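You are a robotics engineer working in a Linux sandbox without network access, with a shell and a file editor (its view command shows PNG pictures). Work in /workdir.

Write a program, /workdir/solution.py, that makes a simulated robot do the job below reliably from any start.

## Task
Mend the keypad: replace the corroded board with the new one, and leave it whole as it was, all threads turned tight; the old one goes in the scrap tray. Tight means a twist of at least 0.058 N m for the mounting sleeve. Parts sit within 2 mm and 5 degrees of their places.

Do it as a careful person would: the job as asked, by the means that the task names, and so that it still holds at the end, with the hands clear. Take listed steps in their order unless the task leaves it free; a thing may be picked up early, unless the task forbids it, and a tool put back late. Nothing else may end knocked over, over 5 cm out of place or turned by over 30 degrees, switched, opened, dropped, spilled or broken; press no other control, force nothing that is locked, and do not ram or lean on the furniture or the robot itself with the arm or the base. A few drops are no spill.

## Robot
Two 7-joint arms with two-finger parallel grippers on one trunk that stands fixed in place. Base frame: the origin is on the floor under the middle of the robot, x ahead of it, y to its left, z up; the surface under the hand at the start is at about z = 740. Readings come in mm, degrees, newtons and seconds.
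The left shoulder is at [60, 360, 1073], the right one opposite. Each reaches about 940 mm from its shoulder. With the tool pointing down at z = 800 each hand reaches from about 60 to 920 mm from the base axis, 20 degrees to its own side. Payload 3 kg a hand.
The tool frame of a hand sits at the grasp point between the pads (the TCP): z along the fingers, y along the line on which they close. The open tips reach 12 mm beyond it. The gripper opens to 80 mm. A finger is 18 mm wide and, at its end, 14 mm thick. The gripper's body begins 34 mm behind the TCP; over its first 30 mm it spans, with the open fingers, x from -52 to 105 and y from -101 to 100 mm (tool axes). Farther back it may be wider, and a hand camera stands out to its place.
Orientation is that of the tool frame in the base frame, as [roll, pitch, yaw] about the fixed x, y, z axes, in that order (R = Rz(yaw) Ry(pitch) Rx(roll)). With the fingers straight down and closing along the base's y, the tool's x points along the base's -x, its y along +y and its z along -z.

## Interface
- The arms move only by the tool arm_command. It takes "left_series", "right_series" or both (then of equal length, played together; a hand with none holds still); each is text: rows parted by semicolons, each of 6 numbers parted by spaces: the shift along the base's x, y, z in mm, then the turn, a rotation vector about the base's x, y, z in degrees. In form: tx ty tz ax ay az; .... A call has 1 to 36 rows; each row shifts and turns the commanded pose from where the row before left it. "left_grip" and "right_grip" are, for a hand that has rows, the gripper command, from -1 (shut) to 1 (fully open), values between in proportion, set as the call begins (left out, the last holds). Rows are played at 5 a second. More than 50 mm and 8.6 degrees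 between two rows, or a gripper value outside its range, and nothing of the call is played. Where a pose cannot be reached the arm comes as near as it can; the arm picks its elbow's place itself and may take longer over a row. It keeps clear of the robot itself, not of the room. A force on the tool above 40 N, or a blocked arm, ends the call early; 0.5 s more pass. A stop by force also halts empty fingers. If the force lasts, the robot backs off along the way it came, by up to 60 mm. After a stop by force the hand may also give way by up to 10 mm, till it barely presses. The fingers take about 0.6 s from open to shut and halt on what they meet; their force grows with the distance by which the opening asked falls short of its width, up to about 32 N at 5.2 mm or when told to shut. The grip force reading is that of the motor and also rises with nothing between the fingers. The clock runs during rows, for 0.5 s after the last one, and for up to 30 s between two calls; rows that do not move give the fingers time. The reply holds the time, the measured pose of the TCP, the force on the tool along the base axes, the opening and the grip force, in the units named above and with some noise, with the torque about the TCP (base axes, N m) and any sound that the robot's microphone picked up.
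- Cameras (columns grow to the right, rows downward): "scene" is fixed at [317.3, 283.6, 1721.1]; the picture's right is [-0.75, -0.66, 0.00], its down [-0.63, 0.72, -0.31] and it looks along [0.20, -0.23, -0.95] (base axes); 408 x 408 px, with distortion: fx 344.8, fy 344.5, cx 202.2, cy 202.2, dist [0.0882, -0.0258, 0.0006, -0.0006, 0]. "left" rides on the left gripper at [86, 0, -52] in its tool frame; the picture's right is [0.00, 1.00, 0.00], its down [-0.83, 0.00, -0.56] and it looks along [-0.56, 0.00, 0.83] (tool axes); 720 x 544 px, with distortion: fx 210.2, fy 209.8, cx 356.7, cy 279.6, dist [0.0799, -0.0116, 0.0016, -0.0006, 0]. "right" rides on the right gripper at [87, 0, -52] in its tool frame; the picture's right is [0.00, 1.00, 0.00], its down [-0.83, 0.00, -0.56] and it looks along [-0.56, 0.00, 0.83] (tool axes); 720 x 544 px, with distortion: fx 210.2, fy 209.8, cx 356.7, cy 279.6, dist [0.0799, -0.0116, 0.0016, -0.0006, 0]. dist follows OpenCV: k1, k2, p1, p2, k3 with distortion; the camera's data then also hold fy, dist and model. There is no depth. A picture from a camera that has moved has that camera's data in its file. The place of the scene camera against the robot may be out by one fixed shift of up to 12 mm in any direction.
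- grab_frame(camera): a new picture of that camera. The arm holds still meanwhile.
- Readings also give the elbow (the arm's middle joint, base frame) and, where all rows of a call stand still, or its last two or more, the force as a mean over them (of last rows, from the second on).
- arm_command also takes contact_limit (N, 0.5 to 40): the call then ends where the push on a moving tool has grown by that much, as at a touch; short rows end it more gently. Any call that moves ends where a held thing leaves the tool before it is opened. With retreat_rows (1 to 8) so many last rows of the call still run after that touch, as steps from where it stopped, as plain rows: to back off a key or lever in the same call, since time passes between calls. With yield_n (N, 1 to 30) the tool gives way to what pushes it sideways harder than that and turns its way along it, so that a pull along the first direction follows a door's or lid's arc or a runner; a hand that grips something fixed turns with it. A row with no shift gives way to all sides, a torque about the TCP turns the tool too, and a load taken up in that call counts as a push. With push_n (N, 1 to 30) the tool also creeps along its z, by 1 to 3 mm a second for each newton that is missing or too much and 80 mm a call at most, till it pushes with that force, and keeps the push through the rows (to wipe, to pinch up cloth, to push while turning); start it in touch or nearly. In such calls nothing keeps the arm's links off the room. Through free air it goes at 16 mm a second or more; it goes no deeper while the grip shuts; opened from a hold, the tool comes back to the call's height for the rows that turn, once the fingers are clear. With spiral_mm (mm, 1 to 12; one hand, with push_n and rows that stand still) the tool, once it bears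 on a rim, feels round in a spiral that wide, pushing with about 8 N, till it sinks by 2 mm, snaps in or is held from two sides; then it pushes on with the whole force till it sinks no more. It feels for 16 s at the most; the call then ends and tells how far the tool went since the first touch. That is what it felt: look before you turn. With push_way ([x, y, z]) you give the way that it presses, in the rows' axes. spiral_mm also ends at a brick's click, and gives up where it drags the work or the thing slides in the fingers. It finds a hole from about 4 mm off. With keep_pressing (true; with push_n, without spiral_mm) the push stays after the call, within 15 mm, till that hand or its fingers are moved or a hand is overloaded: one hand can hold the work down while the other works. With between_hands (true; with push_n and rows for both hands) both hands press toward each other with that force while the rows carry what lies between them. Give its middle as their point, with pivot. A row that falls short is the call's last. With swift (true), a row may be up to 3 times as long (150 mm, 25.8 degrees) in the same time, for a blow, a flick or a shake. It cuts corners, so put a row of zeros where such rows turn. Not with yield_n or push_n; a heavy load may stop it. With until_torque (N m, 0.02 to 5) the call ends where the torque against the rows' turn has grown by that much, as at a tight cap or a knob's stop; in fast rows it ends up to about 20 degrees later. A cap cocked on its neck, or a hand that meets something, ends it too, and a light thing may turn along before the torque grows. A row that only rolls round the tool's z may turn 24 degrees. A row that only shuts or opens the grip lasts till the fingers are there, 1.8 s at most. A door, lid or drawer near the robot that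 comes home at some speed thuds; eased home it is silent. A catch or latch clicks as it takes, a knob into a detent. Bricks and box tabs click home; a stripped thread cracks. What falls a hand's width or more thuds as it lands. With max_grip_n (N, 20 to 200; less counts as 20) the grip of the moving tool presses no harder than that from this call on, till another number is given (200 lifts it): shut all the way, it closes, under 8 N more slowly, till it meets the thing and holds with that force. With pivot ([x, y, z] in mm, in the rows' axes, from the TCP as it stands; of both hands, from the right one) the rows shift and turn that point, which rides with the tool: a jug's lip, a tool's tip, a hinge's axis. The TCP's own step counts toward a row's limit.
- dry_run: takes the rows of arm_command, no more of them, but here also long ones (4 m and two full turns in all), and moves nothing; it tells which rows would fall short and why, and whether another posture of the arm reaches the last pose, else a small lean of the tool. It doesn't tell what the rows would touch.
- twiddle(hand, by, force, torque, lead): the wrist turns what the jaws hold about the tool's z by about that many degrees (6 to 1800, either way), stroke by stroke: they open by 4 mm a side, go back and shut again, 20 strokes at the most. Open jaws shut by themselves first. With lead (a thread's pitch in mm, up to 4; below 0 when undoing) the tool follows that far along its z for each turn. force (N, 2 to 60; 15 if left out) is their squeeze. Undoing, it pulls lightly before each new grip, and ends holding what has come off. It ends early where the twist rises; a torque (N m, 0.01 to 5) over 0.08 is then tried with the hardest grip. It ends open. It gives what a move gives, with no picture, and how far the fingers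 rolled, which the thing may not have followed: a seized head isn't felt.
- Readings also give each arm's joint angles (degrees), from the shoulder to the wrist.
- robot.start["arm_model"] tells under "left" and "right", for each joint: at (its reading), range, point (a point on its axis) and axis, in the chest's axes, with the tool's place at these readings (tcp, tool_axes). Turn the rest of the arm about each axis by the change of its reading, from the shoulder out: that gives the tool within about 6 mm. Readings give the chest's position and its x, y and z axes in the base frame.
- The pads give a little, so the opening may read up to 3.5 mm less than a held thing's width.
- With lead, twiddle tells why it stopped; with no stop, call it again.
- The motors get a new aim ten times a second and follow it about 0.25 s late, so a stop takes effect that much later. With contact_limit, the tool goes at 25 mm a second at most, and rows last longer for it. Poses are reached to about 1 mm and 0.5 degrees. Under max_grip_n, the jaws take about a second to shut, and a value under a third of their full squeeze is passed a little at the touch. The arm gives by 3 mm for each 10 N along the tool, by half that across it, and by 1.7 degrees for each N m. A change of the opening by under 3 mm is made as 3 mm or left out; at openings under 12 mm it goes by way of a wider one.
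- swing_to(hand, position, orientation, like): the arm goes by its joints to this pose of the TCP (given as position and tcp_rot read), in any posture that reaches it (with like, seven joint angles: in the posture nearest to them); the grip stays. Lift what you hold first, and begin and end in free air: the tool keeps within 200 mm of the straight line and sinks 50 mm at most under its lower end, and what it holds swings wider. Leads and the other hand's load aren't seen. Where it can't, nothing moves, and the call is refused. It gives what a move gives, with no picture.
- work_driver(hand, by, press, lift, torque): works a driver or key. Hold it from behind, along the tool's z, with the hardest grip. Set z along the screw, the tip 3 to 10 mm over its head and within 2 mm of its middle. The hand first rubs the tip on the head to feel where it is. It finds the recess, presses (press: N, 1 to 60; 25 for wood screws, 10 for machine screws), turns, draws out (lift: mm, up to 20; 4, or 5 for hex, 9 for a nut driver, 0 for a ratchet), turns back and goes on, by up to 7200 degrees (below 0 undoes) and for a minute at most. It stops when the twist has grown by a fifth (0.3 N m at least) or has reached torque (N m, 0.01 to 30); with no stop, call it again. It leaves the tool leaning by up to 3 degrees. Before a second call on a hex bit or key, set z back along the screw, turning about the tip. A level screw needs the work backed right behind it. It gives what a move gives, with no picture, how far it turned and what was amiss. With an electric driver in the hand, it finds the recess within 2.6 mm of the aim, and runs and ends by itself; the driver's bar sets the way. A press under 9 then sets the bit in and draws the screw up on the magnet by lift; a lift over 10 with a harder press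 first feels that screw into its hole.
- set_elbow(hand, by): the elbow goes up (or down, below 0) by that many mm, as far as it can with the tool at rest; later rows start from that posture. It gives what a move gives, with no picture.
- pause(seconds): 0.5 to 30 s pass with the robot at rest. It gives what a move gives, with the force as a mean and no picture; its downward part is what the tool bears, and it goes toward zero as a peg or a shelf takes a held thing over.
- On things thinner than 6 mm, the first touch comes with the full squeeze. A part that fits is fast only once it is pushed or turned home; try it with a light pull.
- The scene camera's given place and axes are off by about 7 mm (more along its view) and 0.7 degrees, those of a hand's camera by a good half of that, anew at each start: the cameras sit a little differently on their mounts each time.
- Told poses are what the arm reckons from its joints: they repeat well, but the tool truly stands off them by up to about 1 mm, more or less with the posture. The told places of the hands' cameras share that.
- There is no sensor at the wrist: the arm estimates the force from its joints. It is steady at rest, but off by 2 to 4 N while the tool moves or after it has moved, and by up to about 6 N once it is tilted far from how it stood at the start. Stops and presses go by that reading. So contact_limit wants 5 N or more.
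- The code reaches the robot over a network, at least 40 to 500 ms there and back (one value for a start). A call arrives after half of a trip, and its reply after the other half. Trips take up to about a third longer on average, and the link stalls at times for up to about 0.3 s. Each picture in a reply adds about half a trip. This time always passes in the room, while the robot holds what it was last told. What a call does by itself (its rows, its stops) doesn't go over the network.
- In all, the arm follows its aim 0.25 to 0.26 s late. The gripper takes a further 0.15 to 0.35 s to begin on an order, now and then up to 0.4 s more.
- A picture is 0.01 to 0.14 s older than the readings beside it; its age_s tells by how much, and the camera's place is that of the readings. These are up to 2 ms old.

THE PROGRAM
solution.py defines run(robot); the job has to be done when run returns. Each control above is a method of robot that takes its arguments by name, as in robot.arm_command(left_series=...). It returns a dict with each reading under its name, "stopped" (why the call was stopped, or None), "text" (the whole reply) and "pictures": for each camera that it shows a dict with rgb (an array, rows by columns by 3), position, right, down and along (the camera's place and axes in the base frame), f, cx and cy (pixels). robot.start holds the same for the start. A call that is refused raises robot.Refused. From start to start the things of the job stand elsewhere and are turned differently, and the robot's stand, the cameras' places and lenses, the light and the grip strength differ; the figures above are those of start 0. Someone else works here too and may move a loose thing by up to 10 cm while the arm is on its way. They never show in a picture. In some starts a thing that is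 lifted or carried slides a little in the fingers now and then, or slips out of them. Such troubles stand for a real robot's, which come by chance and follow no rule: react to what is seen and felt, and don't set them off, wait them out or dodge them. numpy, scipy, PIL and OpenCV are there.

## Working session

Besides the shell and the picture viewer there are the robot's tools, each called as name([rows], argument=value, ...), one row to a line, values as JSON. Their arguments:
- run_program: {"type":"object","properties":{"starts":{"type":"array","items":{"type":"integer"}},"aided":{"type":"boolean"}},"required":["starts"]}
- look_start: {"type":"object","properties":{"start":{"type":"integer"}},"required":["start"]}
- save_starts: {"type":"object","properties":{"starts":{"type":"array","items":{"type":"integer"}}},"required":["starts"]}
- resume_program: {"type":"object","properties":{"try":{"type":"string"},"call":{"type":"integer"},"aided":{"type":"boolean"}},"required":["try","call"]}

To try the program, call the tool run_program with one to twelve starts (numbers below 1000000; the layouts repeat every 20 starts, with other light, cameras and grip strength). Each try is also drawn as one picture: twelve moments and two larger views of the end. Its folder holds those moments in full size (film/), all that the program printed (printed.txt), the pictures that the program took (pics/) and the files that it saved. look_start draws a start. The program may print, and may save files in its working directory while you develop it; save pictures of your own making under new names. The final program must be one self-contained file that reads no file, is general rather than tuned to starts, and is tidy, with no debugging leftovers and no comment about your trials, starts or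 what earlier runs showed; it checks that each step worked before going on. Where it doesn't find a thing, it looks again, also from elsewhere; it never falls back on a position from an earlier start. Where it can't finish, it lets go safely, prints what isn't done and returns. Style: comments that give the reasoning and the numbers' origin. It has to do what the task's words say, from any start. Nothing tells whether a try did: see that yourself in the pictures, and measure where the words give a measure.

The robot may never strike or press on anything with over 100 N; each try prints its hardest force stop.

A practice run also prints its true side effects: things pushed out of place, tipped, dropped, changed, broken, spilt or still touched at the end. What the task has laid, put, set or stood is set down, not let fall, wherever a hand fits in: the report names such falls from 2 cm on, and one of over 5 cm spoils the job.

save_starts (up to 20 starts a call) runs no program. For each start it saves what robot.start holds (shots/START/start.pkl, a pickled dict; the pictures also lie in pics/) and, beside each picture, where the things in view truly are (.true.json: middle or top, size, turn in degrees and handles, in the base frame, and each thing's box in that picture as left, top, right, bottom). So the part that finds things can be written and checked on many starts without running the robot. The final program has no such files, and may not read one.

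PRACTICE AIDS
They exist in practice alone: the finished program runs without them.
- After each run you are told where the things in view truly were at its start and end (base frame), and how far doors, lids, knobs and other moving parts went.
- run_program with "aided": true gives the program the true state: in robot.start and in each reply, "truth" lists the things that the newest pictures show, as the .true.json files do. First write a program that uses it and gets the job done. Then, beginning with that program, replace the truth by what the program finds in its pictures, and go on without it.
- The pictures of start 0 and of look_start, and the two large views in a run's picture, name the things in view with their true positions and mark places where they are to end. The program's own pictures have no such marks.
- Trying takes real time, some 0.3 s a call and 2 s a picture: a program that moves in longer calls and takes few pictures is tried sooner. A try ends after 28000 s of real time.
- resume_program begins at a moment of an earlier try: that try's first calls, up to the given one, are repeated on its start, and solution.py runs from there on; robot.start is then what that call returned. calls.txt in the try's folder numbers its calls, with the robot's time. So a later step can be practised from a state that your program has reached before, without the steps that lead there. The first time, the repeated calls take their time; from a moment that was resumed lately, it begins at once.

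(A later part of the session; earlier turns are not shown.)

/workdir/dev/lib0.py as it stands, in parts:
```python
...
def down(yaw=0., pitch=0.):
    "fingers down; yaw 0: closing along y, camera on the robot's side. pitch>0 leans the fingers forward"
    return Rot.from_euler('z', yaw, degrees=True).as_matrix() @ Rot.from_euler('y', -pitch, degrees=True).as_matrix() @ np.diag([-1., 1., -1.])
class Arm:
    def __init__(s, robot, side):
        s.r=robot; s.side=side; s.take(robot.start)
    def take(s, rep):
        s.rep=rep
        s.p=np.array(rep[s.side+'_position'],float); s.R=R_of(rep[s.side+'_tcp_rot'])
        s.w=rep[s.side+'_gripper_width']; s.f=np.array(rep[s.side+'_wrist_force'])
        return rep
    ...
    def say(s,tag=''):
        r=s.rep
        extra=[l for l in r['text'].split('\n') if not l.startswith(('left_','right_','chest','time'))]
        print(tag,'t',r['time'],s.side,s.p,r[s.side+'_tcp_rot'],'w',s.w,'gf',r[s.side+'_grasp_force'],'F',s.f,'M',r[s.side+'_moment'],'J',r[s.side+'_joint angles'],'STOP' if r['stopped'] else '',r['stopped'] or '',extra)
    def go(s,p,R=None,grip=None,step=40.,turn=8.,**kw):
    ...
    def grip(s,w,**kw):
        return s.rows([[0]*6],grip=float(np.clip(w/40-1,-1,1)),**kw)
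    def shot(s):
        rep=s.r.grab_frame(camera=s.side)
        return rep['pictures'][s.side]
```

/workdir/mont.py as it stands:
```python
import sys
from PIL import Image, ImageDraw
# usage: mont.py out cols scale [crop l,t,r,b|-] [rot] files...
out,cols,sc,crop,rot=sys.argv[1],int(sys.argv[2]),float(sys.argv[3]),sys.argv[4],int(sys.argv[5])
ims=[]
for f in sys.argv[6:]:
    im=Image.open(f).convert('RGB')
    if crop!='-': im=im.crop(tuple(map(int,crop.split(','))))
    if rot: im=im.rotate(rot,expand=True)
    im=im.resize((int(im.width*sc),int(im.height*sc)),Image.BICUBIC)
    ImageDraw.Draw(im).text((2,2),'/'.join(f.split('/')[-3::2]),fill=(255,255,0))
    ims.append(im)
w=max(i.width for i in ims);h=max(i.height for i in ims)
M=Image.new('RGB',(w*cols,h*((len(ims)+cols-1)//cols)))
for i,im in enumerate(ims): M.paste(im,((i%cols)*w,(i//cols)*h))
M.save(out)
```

View /workdir/pics/a.png

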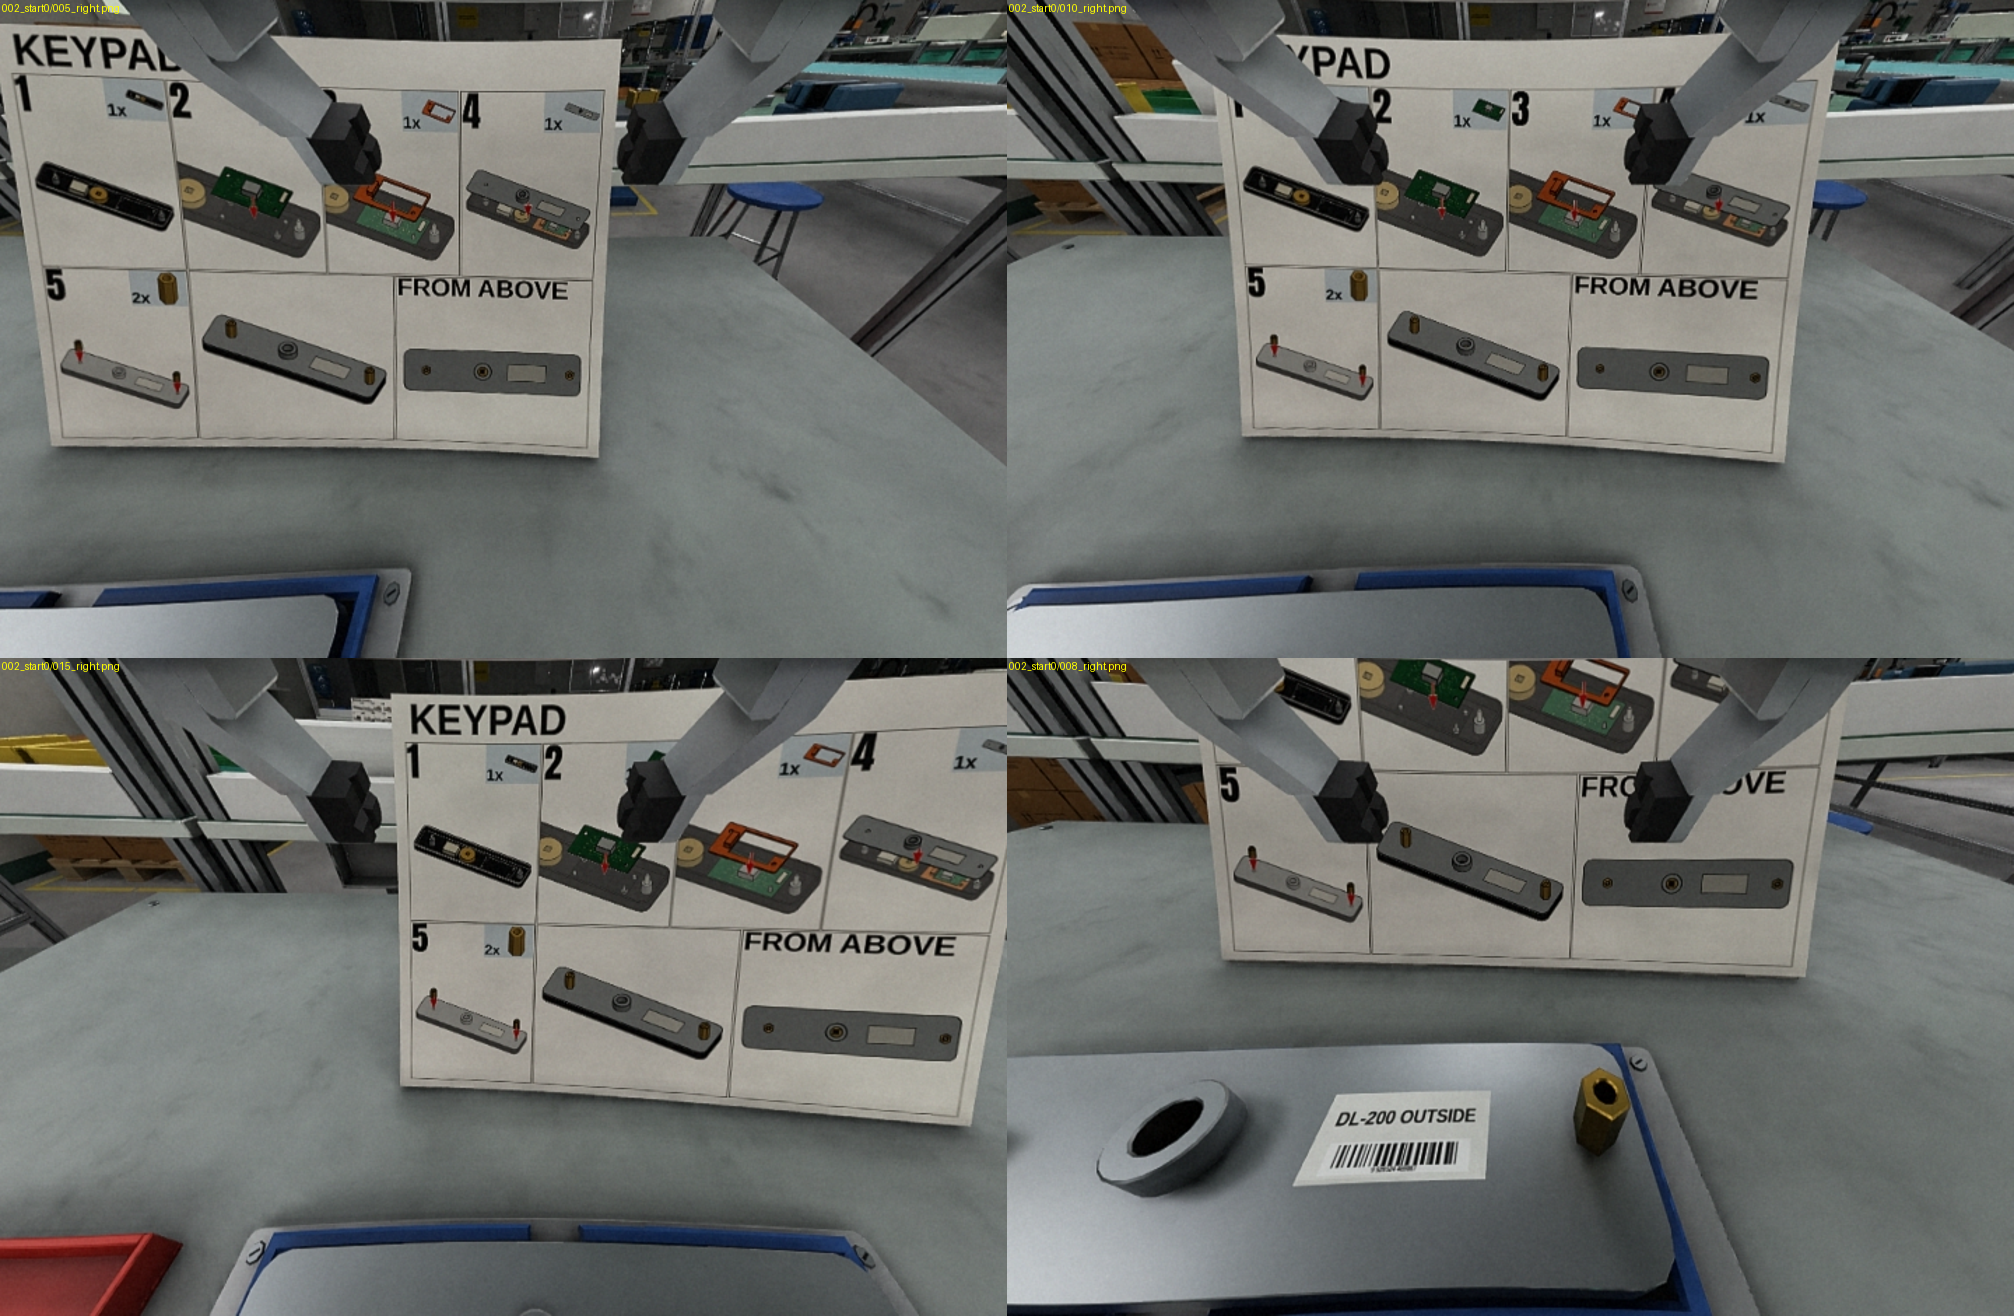

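View /workdir/pics/b.png

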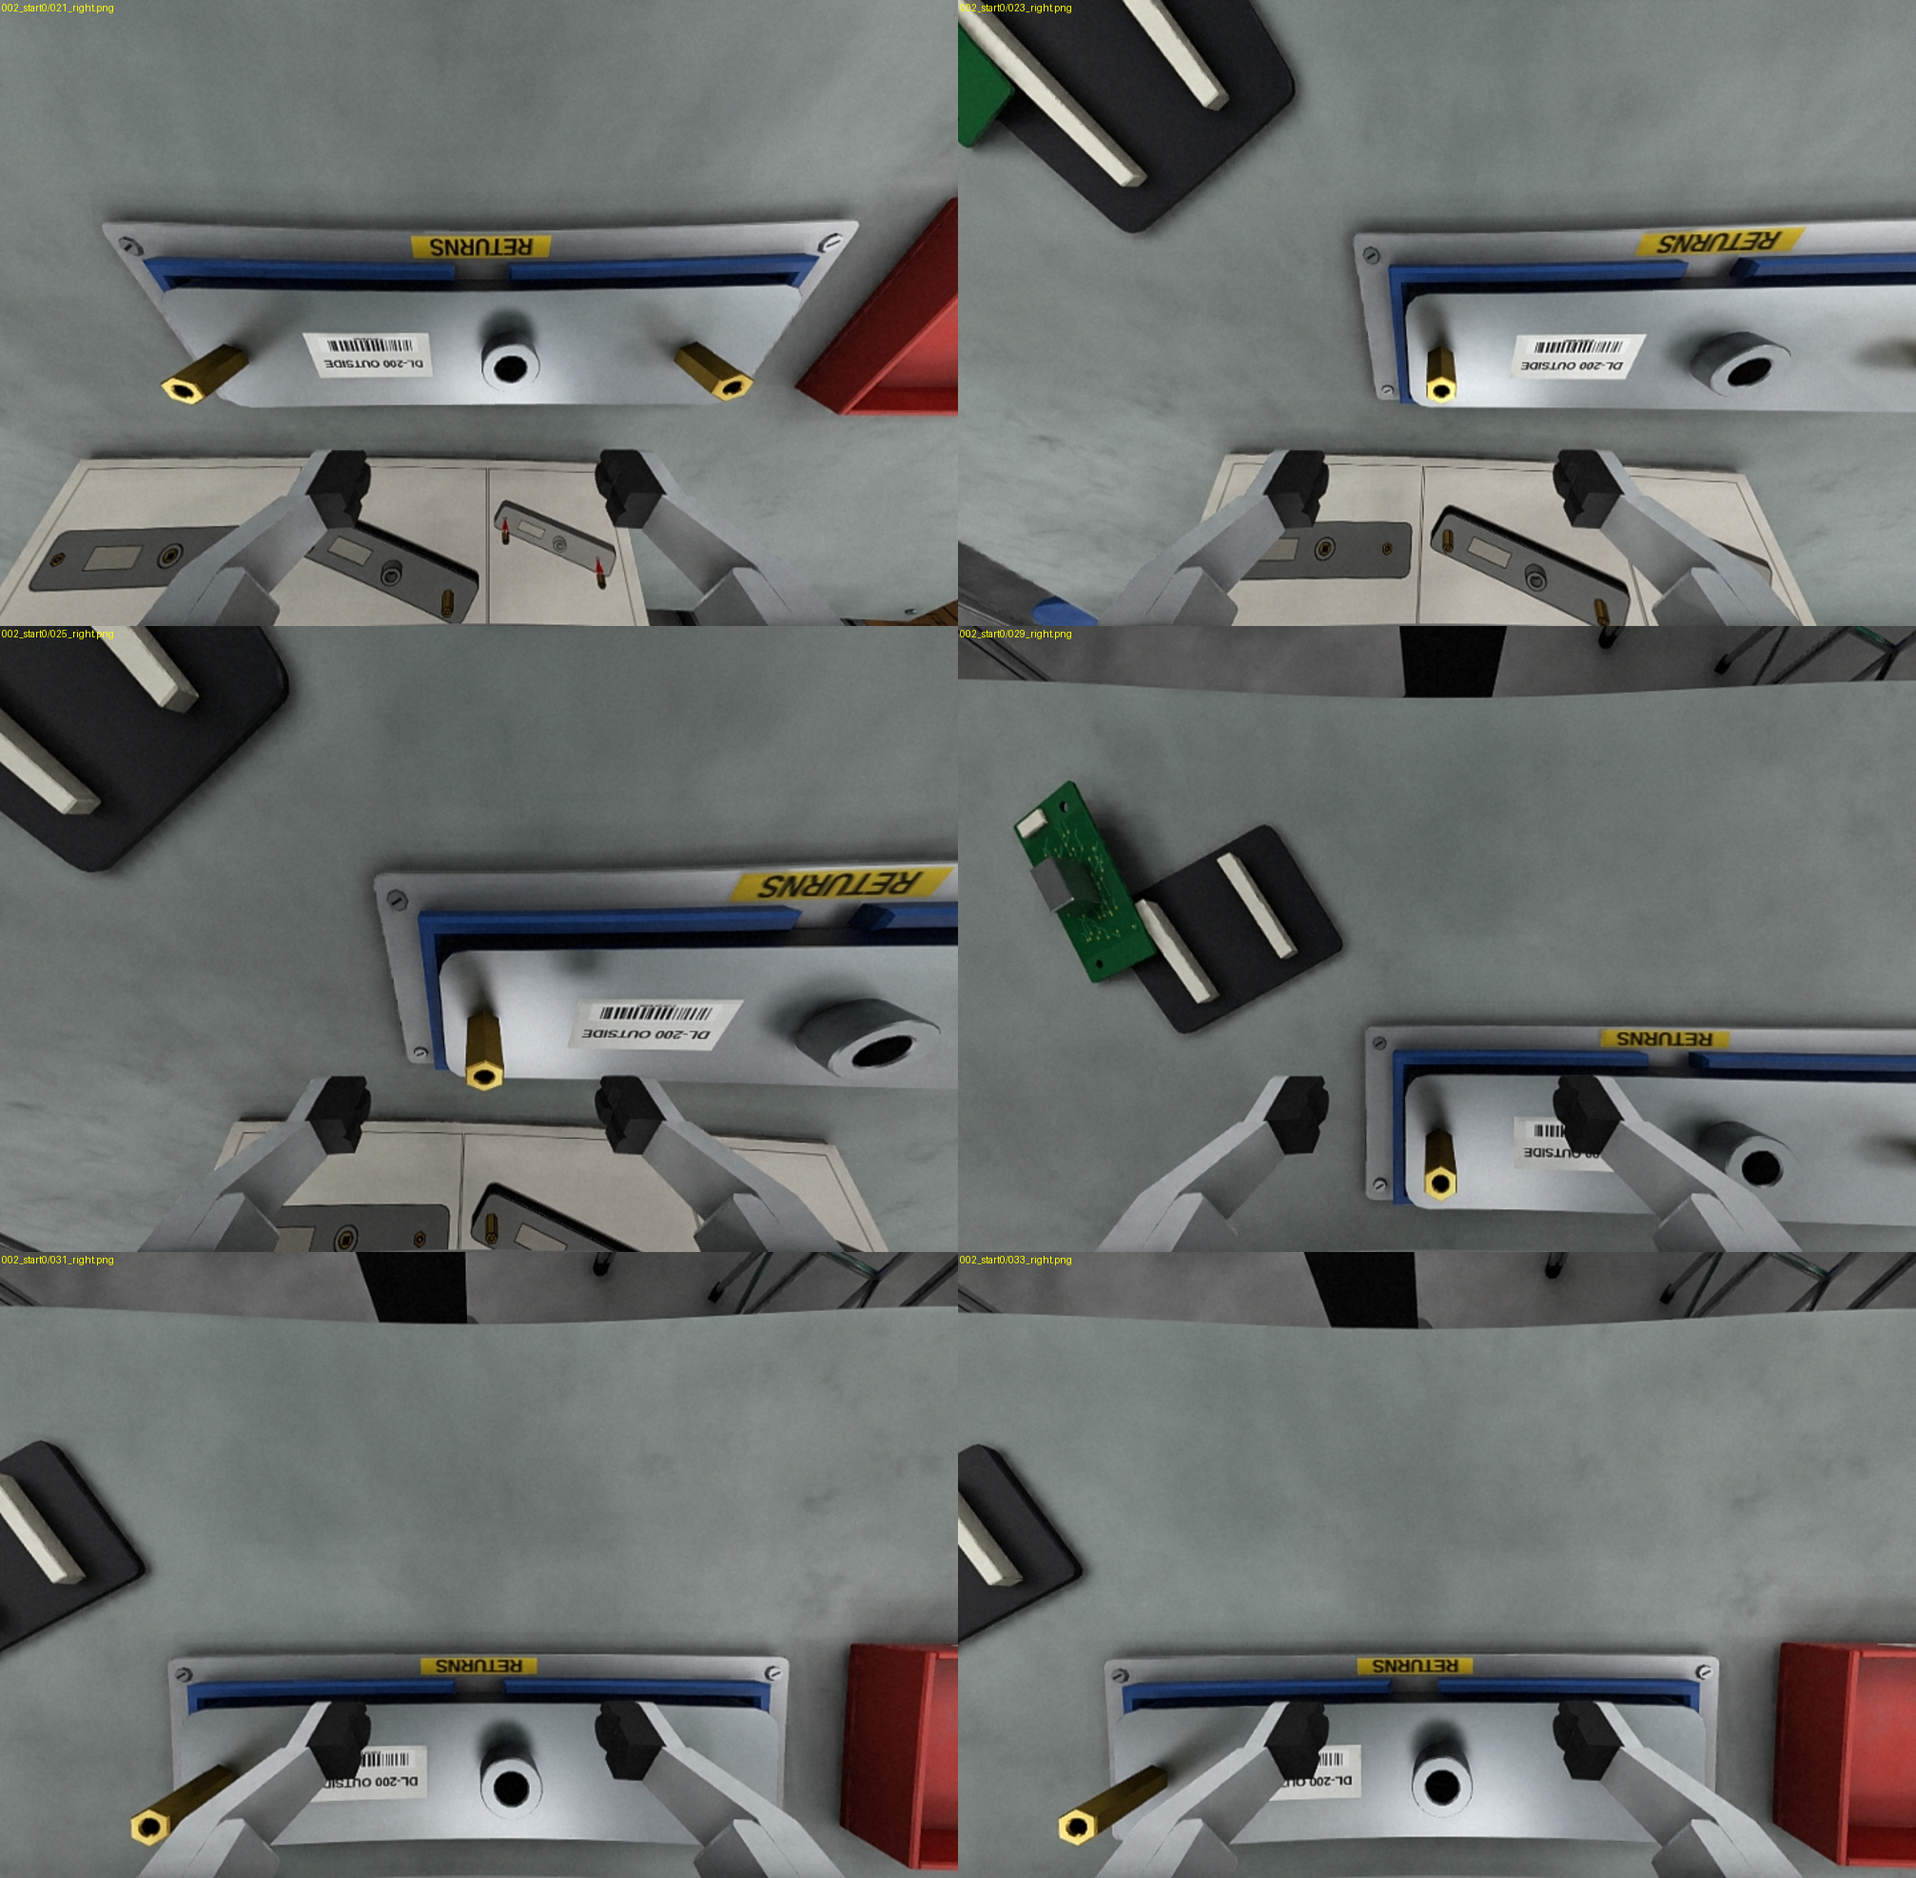

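View /workdir/pics/c.png

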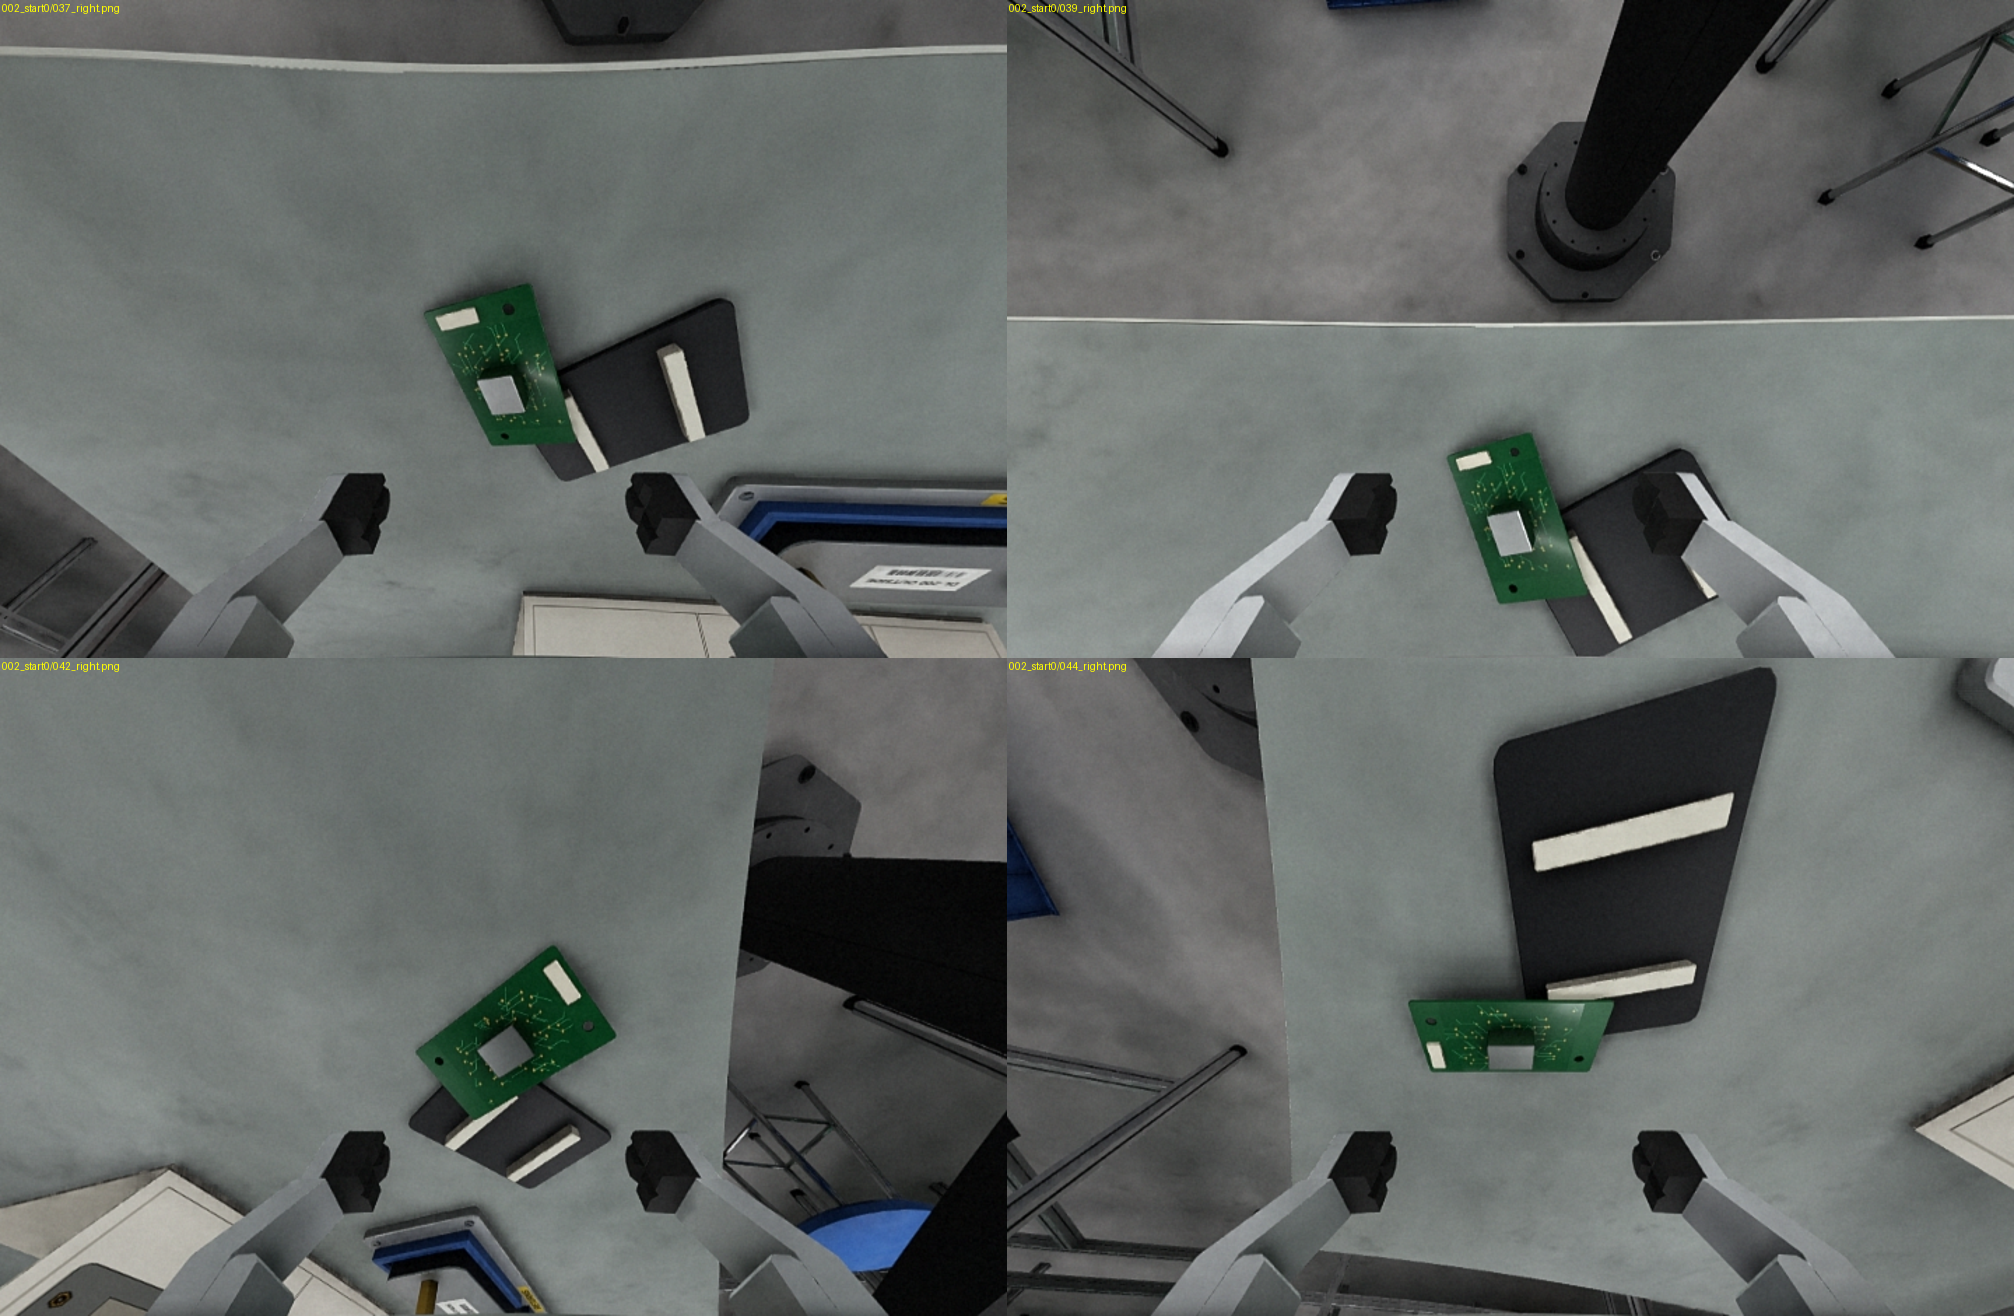

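```bash
cd /workdir; cat >> dev/lib0.py <<'E'
    def call(s,name,**kw):
        s.take(getattr(s.r,name)(hand=s.side,**kw)); s.say(name+str(kw)); return s.rep
def tr(rep,names=None):
    for t in rep.get('truth',[]):
        if names is None or any(n in t['name'] for n in names): print('    T',{k:v for k,v in t.items() if k!='box'})
E
sed -i "s/not l.startswith(('left_','right_','chest','time'))/not l.startswith(('left_','right_','chest','time','left joints','right joints'))/" dev/lib0.py
cat > dev/e2.py <<'E'
def run(robot):
    R=Arm(robot,'right'); L=Arm(robot,'left')
    R.go([645,-32,830],down(0,0),grip=-0.2)
    R.go([645,-32,789],down(0,0),step=15)
    R.shot()
    for i in range(4):
        R.call('twiddle',by=-360,force=20,lead=-1.0)
        rep=R.take(robot.grab_frame(camera='right')); tr(rep,['sleeve'])
        if R.w<18: break
E
cat dev/lib0.py dev/e2.py > solution.py
```

```text
(no output)
```

run_program(starts=[0], aided=true)

```text
start 0: the program crashed; ended at 29 s after 5 calls; force stops 0; side effects: none; picture: runs/003_start0/film.png
truly, at the start (base frame, mm): new board middle [510.0, -223.0, 753.0], turned -160.0 degrees; panel back plate middle [645.0, 100.0, 776.0], turned -90.0 degrees; mounting sleeve middle [645.0, 212.0, 784.0], turned -90.0 degrees; mounting sleeve middle [645.0, -32.0, 784.0], turned -90.0 degrees; scrap tray top [635.0, 390.0, 743.0], turned -90.0 degrees; spares rest middle [530.0, -155.0, 746.0], turned -60.0 degrees; keypad leaflet middle [857.0, 2.0, 873.0], turned -93.0 degrees; scrap tray middle [635.0, 390.0, 754.0], turned -90.0 degrees; returned keypad panel middle [645.0, 100.0, 766.0], turned -90.0 degrees
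truly, at the end (base frame, mm): new board middle [510.0, -223.0, 753.0], turned -160.0 degrees; panel back plate middle [645.0, 100.0, 776.0], turned -90.0 degrees; mounting sleeve middle [645.0, 212.0, 784.0], turned -90.0 degrees; mounting sleeve middle [645.0, -32.0, 785.0], turned -90.0 degrees; scrap tray top [635.0, 390.0, 743.0], turned -90.0 degrees; returned keypad panel middle [645.0, 100.0, 766.0], turned -90.0 degrees; spares rest middle [530.0, -155.0, 746.0], turned -60.0 degrees; keypad leaflet middle [857.0, 2.0, 873.0], turned -93.0 degrees; scrap tray middle [635.0, 390.0, 754.0], turned -90.0 degrees
rows7 {} t 2.1 right [645.5 -32.1 830.5] [-179.9, -0.2, -180.0] w 32.5 gf 0.1 F [-0.7 -0.6  0. ] M [-0.07, -0.11, -0.03] J [24.4, 39.5, 5.4, 98.1, -5.1, 42.9, 32.4]   []
rows3 {} t 3.3 right [644.3 -32.  788.4] [179.8, 0.0, -180.0] w 32.5 gf 0.0 F [-1.1 -0.1 -0.2] M [-0.12, 0.0, 0.08] J [24.6, 43.9, 5.1, 97.7, -5.4, 38.5, 32.5]   []
twiddle{'by': -360, 'force': 20, 'lead': -1.0} t 28.3 right [643.5 -31.9 789.5] [-180.0, 0.1, 0.3] w 22.9 gf 0.0 F [-1.8 -0.1  0.3] M [-0.04, -0.12, -0.05] J [-1.4, 51.2, 35.1, 95.7, -38.6, 45.8, -128.8]   ['fingers rolled: -360.0', 'strokes: 3']
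Traceback (most recent call last):
  File "solution.py", line 52, in run
    rep=R.take(robot.grab_frame(camera='right')); tr(rep,['sleeve'])
  File "solution.py", line 13, in take
    s.p=np.array(rep[s.side+'_position'],float); s.R=R_of(rep[s.side+'_tcp_rot'])
                 ~~~^^^^^^^^^^^^^^^^^^^^
KeyError: 'right_position'
```

```bash
cd /workdir; cat > dev/e2.py <<'E'
def run(robot):
    R=Arm(robot,'right'); L=Arm(robot,'left')
    R.go([645,-32,830],down(0,0),grip=-0.2)
    R.go([645,-32,789],down(0,0),step=15)
    R.shot()
    for i in range(3):
        R.call('twiddle',by=-1800,force=20,lead=-1.0)
        rep=robot.grab_frame(camera='right'); tr(rep,['sleeve']); print(rep['text'], rep.keys())
        if R.w<18: break
E
cat dev/lib0.py dev/e2.py > solution.py
```

```text
(no output)
```

run_program(starts=[0], aided=true)

```text
start 0: the program ran to its end; ended at 87 s after 7 calls; force stops 0; side effects: keypad sleeve1 is still touched; picture: runs/004_start0/film.png
truly, at the start (base frame, mm): new board middle [510.0, -223.0, 753.0], turned -160.0 degrees; panel back plate middle [645.0, 100.0, 776.0], turned -90.0 degrees; mounting sleeve middle [645.0, 212.0, 784.0], turned -90.0 degrees; mounting sleeve middle [645.0, -32.0, 784.0], turned -90.0 degrees; scrap tray top [635.0, 390.0, 743.0], turned -90.0 degrees; spares rest middle [530.0, -155.0, 746.0], turned -60.0 degrees; keypad leaflet middle [857.0, 2.0, 873.0], turned -93.0 degrees; scrap tray middle [635.0, 390.0, 754.0], turned -90.0 degrees; returned keypad panel middle [645.0, 100.0, 766.0], turned -90.0 degrees
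truly, at the end (base frame, mm): new board middle [510.0, -223.0, 753.0], turned -160.0 degrees; panel back plate middle [645.0, 100.0, 776.0], turned -90.0 degrees; mounting sleeve middle [645.0, 212.0, 784.0], turned -90.0 degrees; mounting sleeve middle [644.0, -32.0, 792.0], turned -20.0 degrees; scrap tray top [635.0, 390.0, 743.0], turned -90.0 degrees; returned keypad panel middle [645.0, 100.0, 766.0], turned -90.0 degrees; spares rest middle [530.0, -155.0, 746.0], turned -60.0 degrees; keypad leaflet middle [857.0, 2.0, 873.0], turned -93.0 degrees; scrap tray middle [635.0, 390.0, 754.0], turned -90.0 degrees
rows7 {} t 2.0 right [645.4 -31.8 830. ] [-179.8, -0.3, 180.0] w 32.5 gf 0.0 F [-1.1 -0.4  0.1] M [-0.08, -0.11, -0.04] J [24.4, 39.5, 5.4, 98.1, -5.1, 43.0, 32.4]   []
rows3 {} t 3.3 right [645.2 -31.6 789.3] [179.8, 0.1, 180.0] w 32.5 gf 0.1 F [-1.8  0.3  0.2] M [-0.17, -0.05, 0.08] J [24.6, 43.9, 5.1, 97.6, -5.4, 38.6, 32.5]   []
twiddle{'by': -1800, 'force': 20, 'lead': -1.0} t 68.9 right [643.8 -32.2 792.5] [-179.8, 0.2, 70.1] w 22.9 gf 0.1 F [-3.3 -0.6 -0.9] M [-0.09, -0.24, 0.06] J [-7.9, 55.5, 43.7, 94.7, -47.6, 50.5, -194.4]   ['fingers rolled: -970.0', 'strokes: 6']
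    T {'name': 'mounting sleeve', 'centre': [645.0, 212.0, 784.0], 'size': [14.0, 16.0, 30.0], 'yaw': -90.0, 'tilt': 0, 'foot_top_z': [769.0, 799.0]}
    T {'name': 'mounting sleeve', 'centre': [645.0, -32.0, 787.0], 'size': [14.0, 16.0, 30.0], 'yaw': 160.0, 'tilt': 0, 'foot_top_z': [772.0, 802.0]}
taken dict_keys(['stopped', 'text', 'taken', 'truth', 'pictures'])
twiddle{'by': -1800, 'force': 20, 'lead': -1.0} t 86.4 right [643.8 -31.6 797.7] [-180.0, 0.2, 70.0] w 13.8 gf 19.6 F [-0.3 -0.4 -1. ] M [-0.08, -0.16, -0.06] J [-7.7, 54.6, 43.6, 95.1, -47.1, 50.4, -194.3] STOP it has come off its thread and is still held ['fingers rolled: -180.0', 'strokes: 2', 'stopped: it has come off its thread and is still held']
    T {'name': 'mounting sleeve', 'centre': [645.0, 212.0, 784.0], 'size': [14.0, 16.0, 30.0], 'yaw': -90.0, 'tilt': 0, 'foot_top_z': [769.0, 799.0]}
    T {'name': 'mounting sleeve', 'centre': [644.0, -32.0, 792.0], 'size': [14.0, 16.0, 30.0], 'yaw': -20.0, 'tilt': 0, 'foot_top_z': [777.0, 807.0]}
taken dict_keys(['stopped', 'text', 'taken', 'truth', 'pictures'])
```

```bash
cd /workdir; cat > dev/e3.py <<'E'
def run(robot):
    R=Arm.__new__(Arm); R.r=robot; R.side='right'; R.take(robot.pause(seconds=0.5)); L=Arm.__new__(Arm); L.r=robot; L.side='left'; L.take(R.rep)
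    R.go(R.p+[0,0,40],step=10)
    R.shot()
    R.go([560,-32,850],down(-80,0)); R.go([540,-32,850],down(0,0))
    R.shot()
    R.go([540,-32,770]); R.go([540,-32,755],contact_limit=6,step=3)
    R.grip(32); R.go([540,-32,830]); tr(robot.grab_frame(camera='right'),['sleeve'])
    R.go([645,-32,830]); R.shot()
    R.go([500,-250,950])
    L.take(R.rep)
    L.go([645,212,850],down(0,0),grip=-0.2)
    L.go([645,212,789],down(0,0),step=15)
    for i in range(3):
        L.call('twiddle',by=-1800,force=20,lead=-1.0)
        if L.w<18: break
    L.go(L.p+[0,0,40],step=10)
    L.go([540,260,850],down(-80,0)); L.go([540,260,850],down(0,0))
    L.go([540,260,770]); L.go([540,260,755],contact_limit=6,step=3)
    L.grip(32); L.go([540,260,830]); tr(robot.grab_frame(camera='left'),['sleeve'])
    L.go([645,212,830],grip=0.5); L.shot()
    L.go([645,115,830]); L.shot()
E
cat dev/lib0.py dev/e3.py > solution.py; sed -i 's/s.r=robot; s.side=side; s.take(robot.start)/s.r=robot; s.side=side; s.take(robot.start if side+"_position" in robot.start else robot.pause(seconds=0.5))/' dev/lib0.py
```

```text
(no output)
```

resume_program(try="004_start0", call=6, aided=true)

```text
start 0: the program ran to its end; ended at 229 s after 30 calls; force stops 0; side effects: none; picture: runs/005_start0/film.png
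truly, at the start (base frame, mm): new board middle [510.0, -223.0, 753.0], turned -160.0 degrees; panel back plate middle [645.0, 100.0, 776.0], turned -90.0 degrees; mounting sleeve middle [645.0, 212.0, 784.0], turned -90.0 degrees; mounting sleeve middle [645.0, -32.0, 784.0], turned -90.0 degrees; scrap tray top [635.0, 390.0, 743.0], turned -90.0 degrees; spares rest middle [530.0, -155.0, 746.0], turned -60.0 degrees; keypad leaflet middle [857.0, 2.0, 873.0], turned -93.0 degrees; scrap tray middle [635.0, 390.0, 754.0], turned -90.0 degrees; returned keypad panel middle [645.0, 100.0, 766.0], turned -90.0 degrees
truly, at the end (base frame, mm): new board middle [510.0, -223.0, 753.0], turned -160.0 degrees; panel back plate middle [645.0, 101.0, 776.0], turned -90.0 degrees; mounting sleeve middle [539.0, 262.0, 755.0], turned 91.0 degrees; mounting sleeve middle [541.0, -33.0, 755.0], turned 15.0 degrees; scrap tray top [635.0, 390.0, 743.0], turned -90.0 degrees; returned keypad panel middle [645.0, 101.0, 766.0], turned -90.0 degrees; spares rest middle [530.0, -155.0, 746.0], turned -60.0 degrees; keypad leaflet middle [857.0, 2.0, 873.0], turned -93.0 degrees; scrap tray middle [635.0, 390.0, 754.0], turned -90.0 degrees
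.1, 31.9, 36.5, 113.9] STOP it has come off its thread and is still held ['fingers rolled: -540.0', 'strokes: 4', 'stopped: it has come off its thread and is still held']
rows4 {} t 212.9 left [645.  212.6 839.8] [-179.9, 0.3, -59.6] w 13.8 gf 19.6 F [-0.1  0.3 -1.4] M [0.2, -0.11, 0.12] J [50.1, 35.6, -36.8, 114.0, 31.8, 40.9, 114.0]   []
rows20 {} t 214.6 left [626.5 219.6 842.6] [-179.9, 0.1, -31.4] w 13.8 gf 19.4 F [-0.5  0.6 -1.1] M [0.26, -0.31, 0.04] J [83.5, 87.5, -85.9, 113.6, 89.3, 85.2, 118.6]   ['left hand out of reach, approached as far as the arm can: row 4 (row 4: joint 7 at its end (1 is at the shoulder); short by 2.0 mm and 4.0 degrees)']
rows19 {} t 219.1 left [538.7 261.  849.3] [179.7, 0.0, -179.5] w 13.8 gf 19.6 F [0.2 0.5 0.2] M [0.14, -0.15, 0.12] J [94.3, 79.1, -84.6, 132.6, 85.3, 78.5, -36.8]   []
rows2 {} t 220.1 left [540.4 259.6 770. ] [179.9, 0.1, -179.5] w 13.8 gf 19.9 F [0.2 0.5 0.3] M [0.03, -0.16, 0.03] J [91.2, 82.4, -74.5, 130.0, 94.1, 73.1, -37.9]   []
rows6 {'contact_limit': 6} t 221.9 left [539.7 260.2 762.5] [179.9, 0.1, -179.5] w 13.8 gf 19.3 F [-0.3  0.6  0.5] M [-0.02, -0.16, 0.16] J [90.8, 82.4, -73.5, 129.7, 94.8, 72.3, -38.1] STOP stopped in row 6 (left hand): the force on the tool changed by as much as was asked; the commanded pose now lies on the row's line, as far along as the tool got ["stopped in row 6 (left hand): the force on the tool changed by as much as was asked; the commanded pose now lies on the row's line, as far along as the tool got"]
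rows1 {} t 223.2 left [539.7 260.2 762.5] [179.9, 0.1, -179.5] w 32.0 gf 0.0 F [0.1 0.6 0.1] M [-0.02, -0.16, 0.16] J [90.8, 82.4, -73.5, 129.7, 94.8, 72.3, -38.1]   []
rows2 {} t 224.3 left [540.1 259.8 830.6] [-180.0, 0.2, -179.5] w 32.0 gf 0.1 F [-0.3  0.1 -0.8] M [0.18, -0.26, 0.05] J [93.5, 79.1, -81.9, 132.2, 87.3, 76.5, -37.0]   []
    T {'name': 'mounting sleeve', 'centre': [539.0, 262.0, 755.0], 'size': [14.0, 16.0, 30.0], 'yaw': 91.0, 'tilt': 0, 'foot_top_z': [740.0, 770.0]}
    T {'name': 'mounting sleeve', 'centre': [541.0, -33.0, 755.0], 'size': [14.0, 16.0, 30.0], 'yaw': 15.0, 'tilt': 0, 'foot_top_z': [740.0, 770.0]}
rows3 {} t 225.8 left [645.5 211.7 829.5] [179.7, -0.1, -180.0] w 59.8 gf 0.0 F [-0.4  0.6 -0.5] M [0.11, -0.12, 0.01] J [79.8, 81.8, -80.7, 109.0, 84.8, 78.6, -28.0]   []
rows3 {} t 228.7 left [644.8 115.9 830.2] [179.7, 0.0, -179.8] w 59.8 gf 0.1 F [-1.2  0.7 -1.6] M [0.08, -0.22, 0.08] J [51.9, 39.0, -31.1, 106.9, 28.5, 42.1, 5.0]   []
```

```bash
cd /workdir; cut -c1-420 runs/005_start0/printed.txt | head -22; ls runs/005_start0/pics; cat runs/005_start0/calls.txt | tail -3; P=runs/005_start0/pics; python3 mont.py pics/a.png 2 1.4 100,100,620,470 0 $(ls $P/*.png | grep -v 000_ | tail -8)
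```

```text
rows4 {} t 89.0 right [643.7 -31.6 837.8] [180.0, 0.2, 70.0] w 13.8 gf 31.4 F [-0.9 -2.5 -1. ] M [0.1, -0.01, -0.06] J [-9.5, 50.7, 46.3, 96.3, -44.5, 53.2, -195.5]   []
rows4 {} t 90.7 right [560.2 -31.9 850.3] [179.9, -0.1, 99.8] w 13.8 gf 32.0 F [-1.1  1.2 -1.7] M [-0.16, 0.03, 0.02] J [-27.9, 58.1, 68.3, 112.0, -64.7, 60.6, -208.6]   []
rows11 {} t 91.8 right [558.7 -31.8 849.9] [-180.0, -0.1, 104.8] w 13.8 gf 32.3 F [-1.8 -0.1 -0.9] M [-0.16, -0.16, 0.07] J [-34.1, 83.1, 84.2, 110.9, -85.5, 82.0, -208.6]   ['right hand out of reach, approached as far as the arm can: row 2 (row 2: joint 7 at its end (1 is at the shoulder); short by 2.0 mm and 7.0 degrees)']
rows3 {} t 93.4 right [540.  -31.5 770.7] [179.9, -0.2, 104.9] w 13.8 gf 31.7 F [-1.4  1.6  0. ] M [-0.41, -0.24, -0.01] J [-32.2, 82.1, 73.8, 112.2, -88.6, 71.9, -206.2]   []
rows6 {'contact_limit': 6} t 95.2 right [540.  -32.4 760.9] [-180.0, -0.2, 104.8] w 13.8 gf 32.4 F [-0.4  0.   0.8] M [0.01, 0.09, 0.06] J [-31.8, 82.4, 72.7, 111.8, -89.1, 71.0, -206.2] STOP stopped in row 6 (right hand): the force on the tool changed by as much as was asked; the commanded pose now lies on the row's line, as far along as the tool got ["stopped in row 6 (right hand): the force on the tool changed by 
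rows1 {} t 96.5 right [540.  -32.4 760.9] [-180.0, -0.2, 104.8] w 32.0 gf 0.1 F [-0.5 -0.2  0.7] M [0.04, 0.08, 0.07] J [-31.8, 82.4, 72.7, 111.8, -89.1, 71.0, -206.2]   []
rows2 {} t 97.5 right [540.3 -32.8 829.5] [179.9, -0.2, 104.8] w 32.0 gf 0.1 F [-0.9 -0.8 -0.1] M [-0.21, -0.05, -0.1] J [-34.2, 78.3, 79.4, 114.2, -83.4, 75.5, -206.7]   []
    T {'name': 'mounting sleeve', 'centre': [645.0, 212.0, 784.0], 'size': [14.0, 16.0, 30.0], 'yaw': -90.0, 'tilt': 0, 'foot_top_z': [769.0, 799.0]}
    T {'name': 'mounting sleeve', 'centre': [541.0, -33.0, 755.0], 'size': [14.0, 16.0, 30.0], 'yaw': 15.0, 'tilt': 0, 'foot_top_z': [740.0, 770.0]}
rows3 {} t 98.8 right [563.3 -33.3 830. ] [-180.0, -0.2, 104.8] w 32.0 gf 0.0 F [-0.5 -0.5  1. ] M [-0.21, -0.14, -0.03] J [-34.3, 90.4, 85.8, 110.0, -91.7, 86.0, -209.1]   ['right hand out of reach, approached as far as the arm can: row 1 (row 1: joint 7 at its end (1 is at the shoulder); short by 12.0 mm and 0.0 degrees)']
rows7 {} t 100.1 right [555.9 -54.7 842.4] [179.8, 0.0, 104.4] w 32.0 gf 0.1 F [-2.   0.3 -0.8] M [-0.08, -0.14, 0.03] J [-38.2, 87.0, 85.6, 114.0, -89.2, 84.6, -208.7]   ['right hand out of reach, approached as far as the arm can: row 1 (row 1: joint 7 at its end (1 is at the shoulder); short by 11.0 mm and 0.0 degrees)']
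rows8 {} t 102.3 left [644.4 211.9 850.8] [179.9, -0.1, -179.9] w 31.7 gf 0.1 F [0.5 1.3 1.3] M [0.03, -0.21, -0.07] J [7.7, 27.6, 6.6, 115.6, -5.1, 37.1, 17.7]   []
rows5 {} t 104.0 left [645.8 211.7 788.8] [-180.0, 0.1, -179.9] w 31.7 gf 0.1 F [-0.3 -0.4 -0.3] M [0.23, -0.22, 0.02] J [8.6, 35.3, 5.4, 114.1, -6.2, 30.8, 18.5]   []
twiddle{'by': -1800, 'force': 20, 'lead': -1.0} t 167.4 left [645.  212.4 793.2] [-179.9, 0.7, -59.7] w 22.9 gf 0.0 F [-0.7 -0.1 -1. ] M [0.07, -0.19, 0.06] J [36.9, 37.4, -22.4, 113.3, 23.3, 34.1, 119.4]   ['fingers rolled: -840.0', 'strokes: 6']
twiddle{'by': -1800, 'force': 20, 'lead': -1.0} t 211.4 left [645.  212.8 799.4] [-179.9, 0.3, -59.6] w 13.8 gf 19.9 F [ 0.9 -1.1 -1.1] M [0.26, -0.08, 0.11] J [44.6, 39.0, -30.4, 113.1, 31.9, 36.5, 113.9] STOP it has come off its thread and is still held ['fingers rolled: -540.0', 'strokes: 4', 'stopped: it has come off its thread and is still held']
rows4 {} t 212.9 left [645.  212.6 839.8] [-179.9, 0.3, -59.6] w 13.8 gf 19.6 F [-0.1  0.3 -1.4] M [0.2, -0.11, 0.12] J [50.1, 35.6, -36.8, 114.0, 31.8, 40.9, 114.0]   []
rows20 {} t 214.6 left [626.5 219.6 842.6] [-179.9, 0.1, -31.4] w 13.8 gf 19.4 F [-0.5  0.6 -1.1] M [0.26, -0.31, 0.04] J [83.5, 87.5, -85.9, 113.6, 89.3, 85.2, 118.6]   ['left hand out of reach, approached as far as the arm can: row 4 (row 4: joint 7 at its end (1 is at the shoulder); short by 2.0 mm and 4.0 degrees)']
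rows19 {} t 219.1 left [538.7 261.  849.3] [179.7, 0.0, -179.5] w 13.8 gf 19.6 F [0.2 0.5 0.2] M [0.14, -0.15, 0.12] J [94.3, 79.1, -84.6, 132.6, 85.3, 78.5, -36.8]   []
rows2 {} t 220.1 left [540.4 259.6 770. ] [179.9, 0.1, -179.5] w 13.8 gf 19.9 F [0.2 0.5 0.3] M [0.03, -0.16, 0.03] J [91.2, 82.4, -74.5, 130.0, 94.1, 73.1, -37.9]   []
rows6 {'contact_limit': 6} t 221.9 left [539.7 260.2 762.5] [179.9, 0.1, -179.5] w 13.8 gf 19.3 F [-0.3  0.6  0.5] M [-0.02, -0.16, 0.16] J [90.8, 82.4, -73.5, 129.7, 94.8, 72.3, -38.1] STOP stopped in row 6 (left hand): the force on the tool changed by as much as was asked; the commanded pose now lies on the row's line, as far along as the tool got ["stopped in row 6 (left hand): the force on the tool changed by as 
rows1 {} t 223.2 left [539.7 260.2 762.5] [179.9, 0.1, -179.5] w 32.0 gf 0.0 F [0.1 0.6 0.1] M [-0.02, -0.16, 0.16] J [90.8, 82.4, -73.5, 129.7, 94.8, 72.3, -38.1]   []
rows2 {} t 224.3 left [540.1 259.8 830.6] [-180.0, 0.2, -179.5] w 32.0 gf 0.1 F [-0.3  0.1 -0.8] M [0.18, -0.26, 0.05] J [93.5, 79.1, -81.9, 132.2, 87.3, 76.5, -37.0]   []
012_right.json
012_right.png
016_right.json
016_right.png
022_right.json
022_right.png
024_right.json
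024_right.png
041_left.json
041_left.png
043_left.json
043_left.png
045_left.json
045_left.png
34 225.9 s grab_frame
35 228.7 s arm_command
36 228.9 s grab_frame
```

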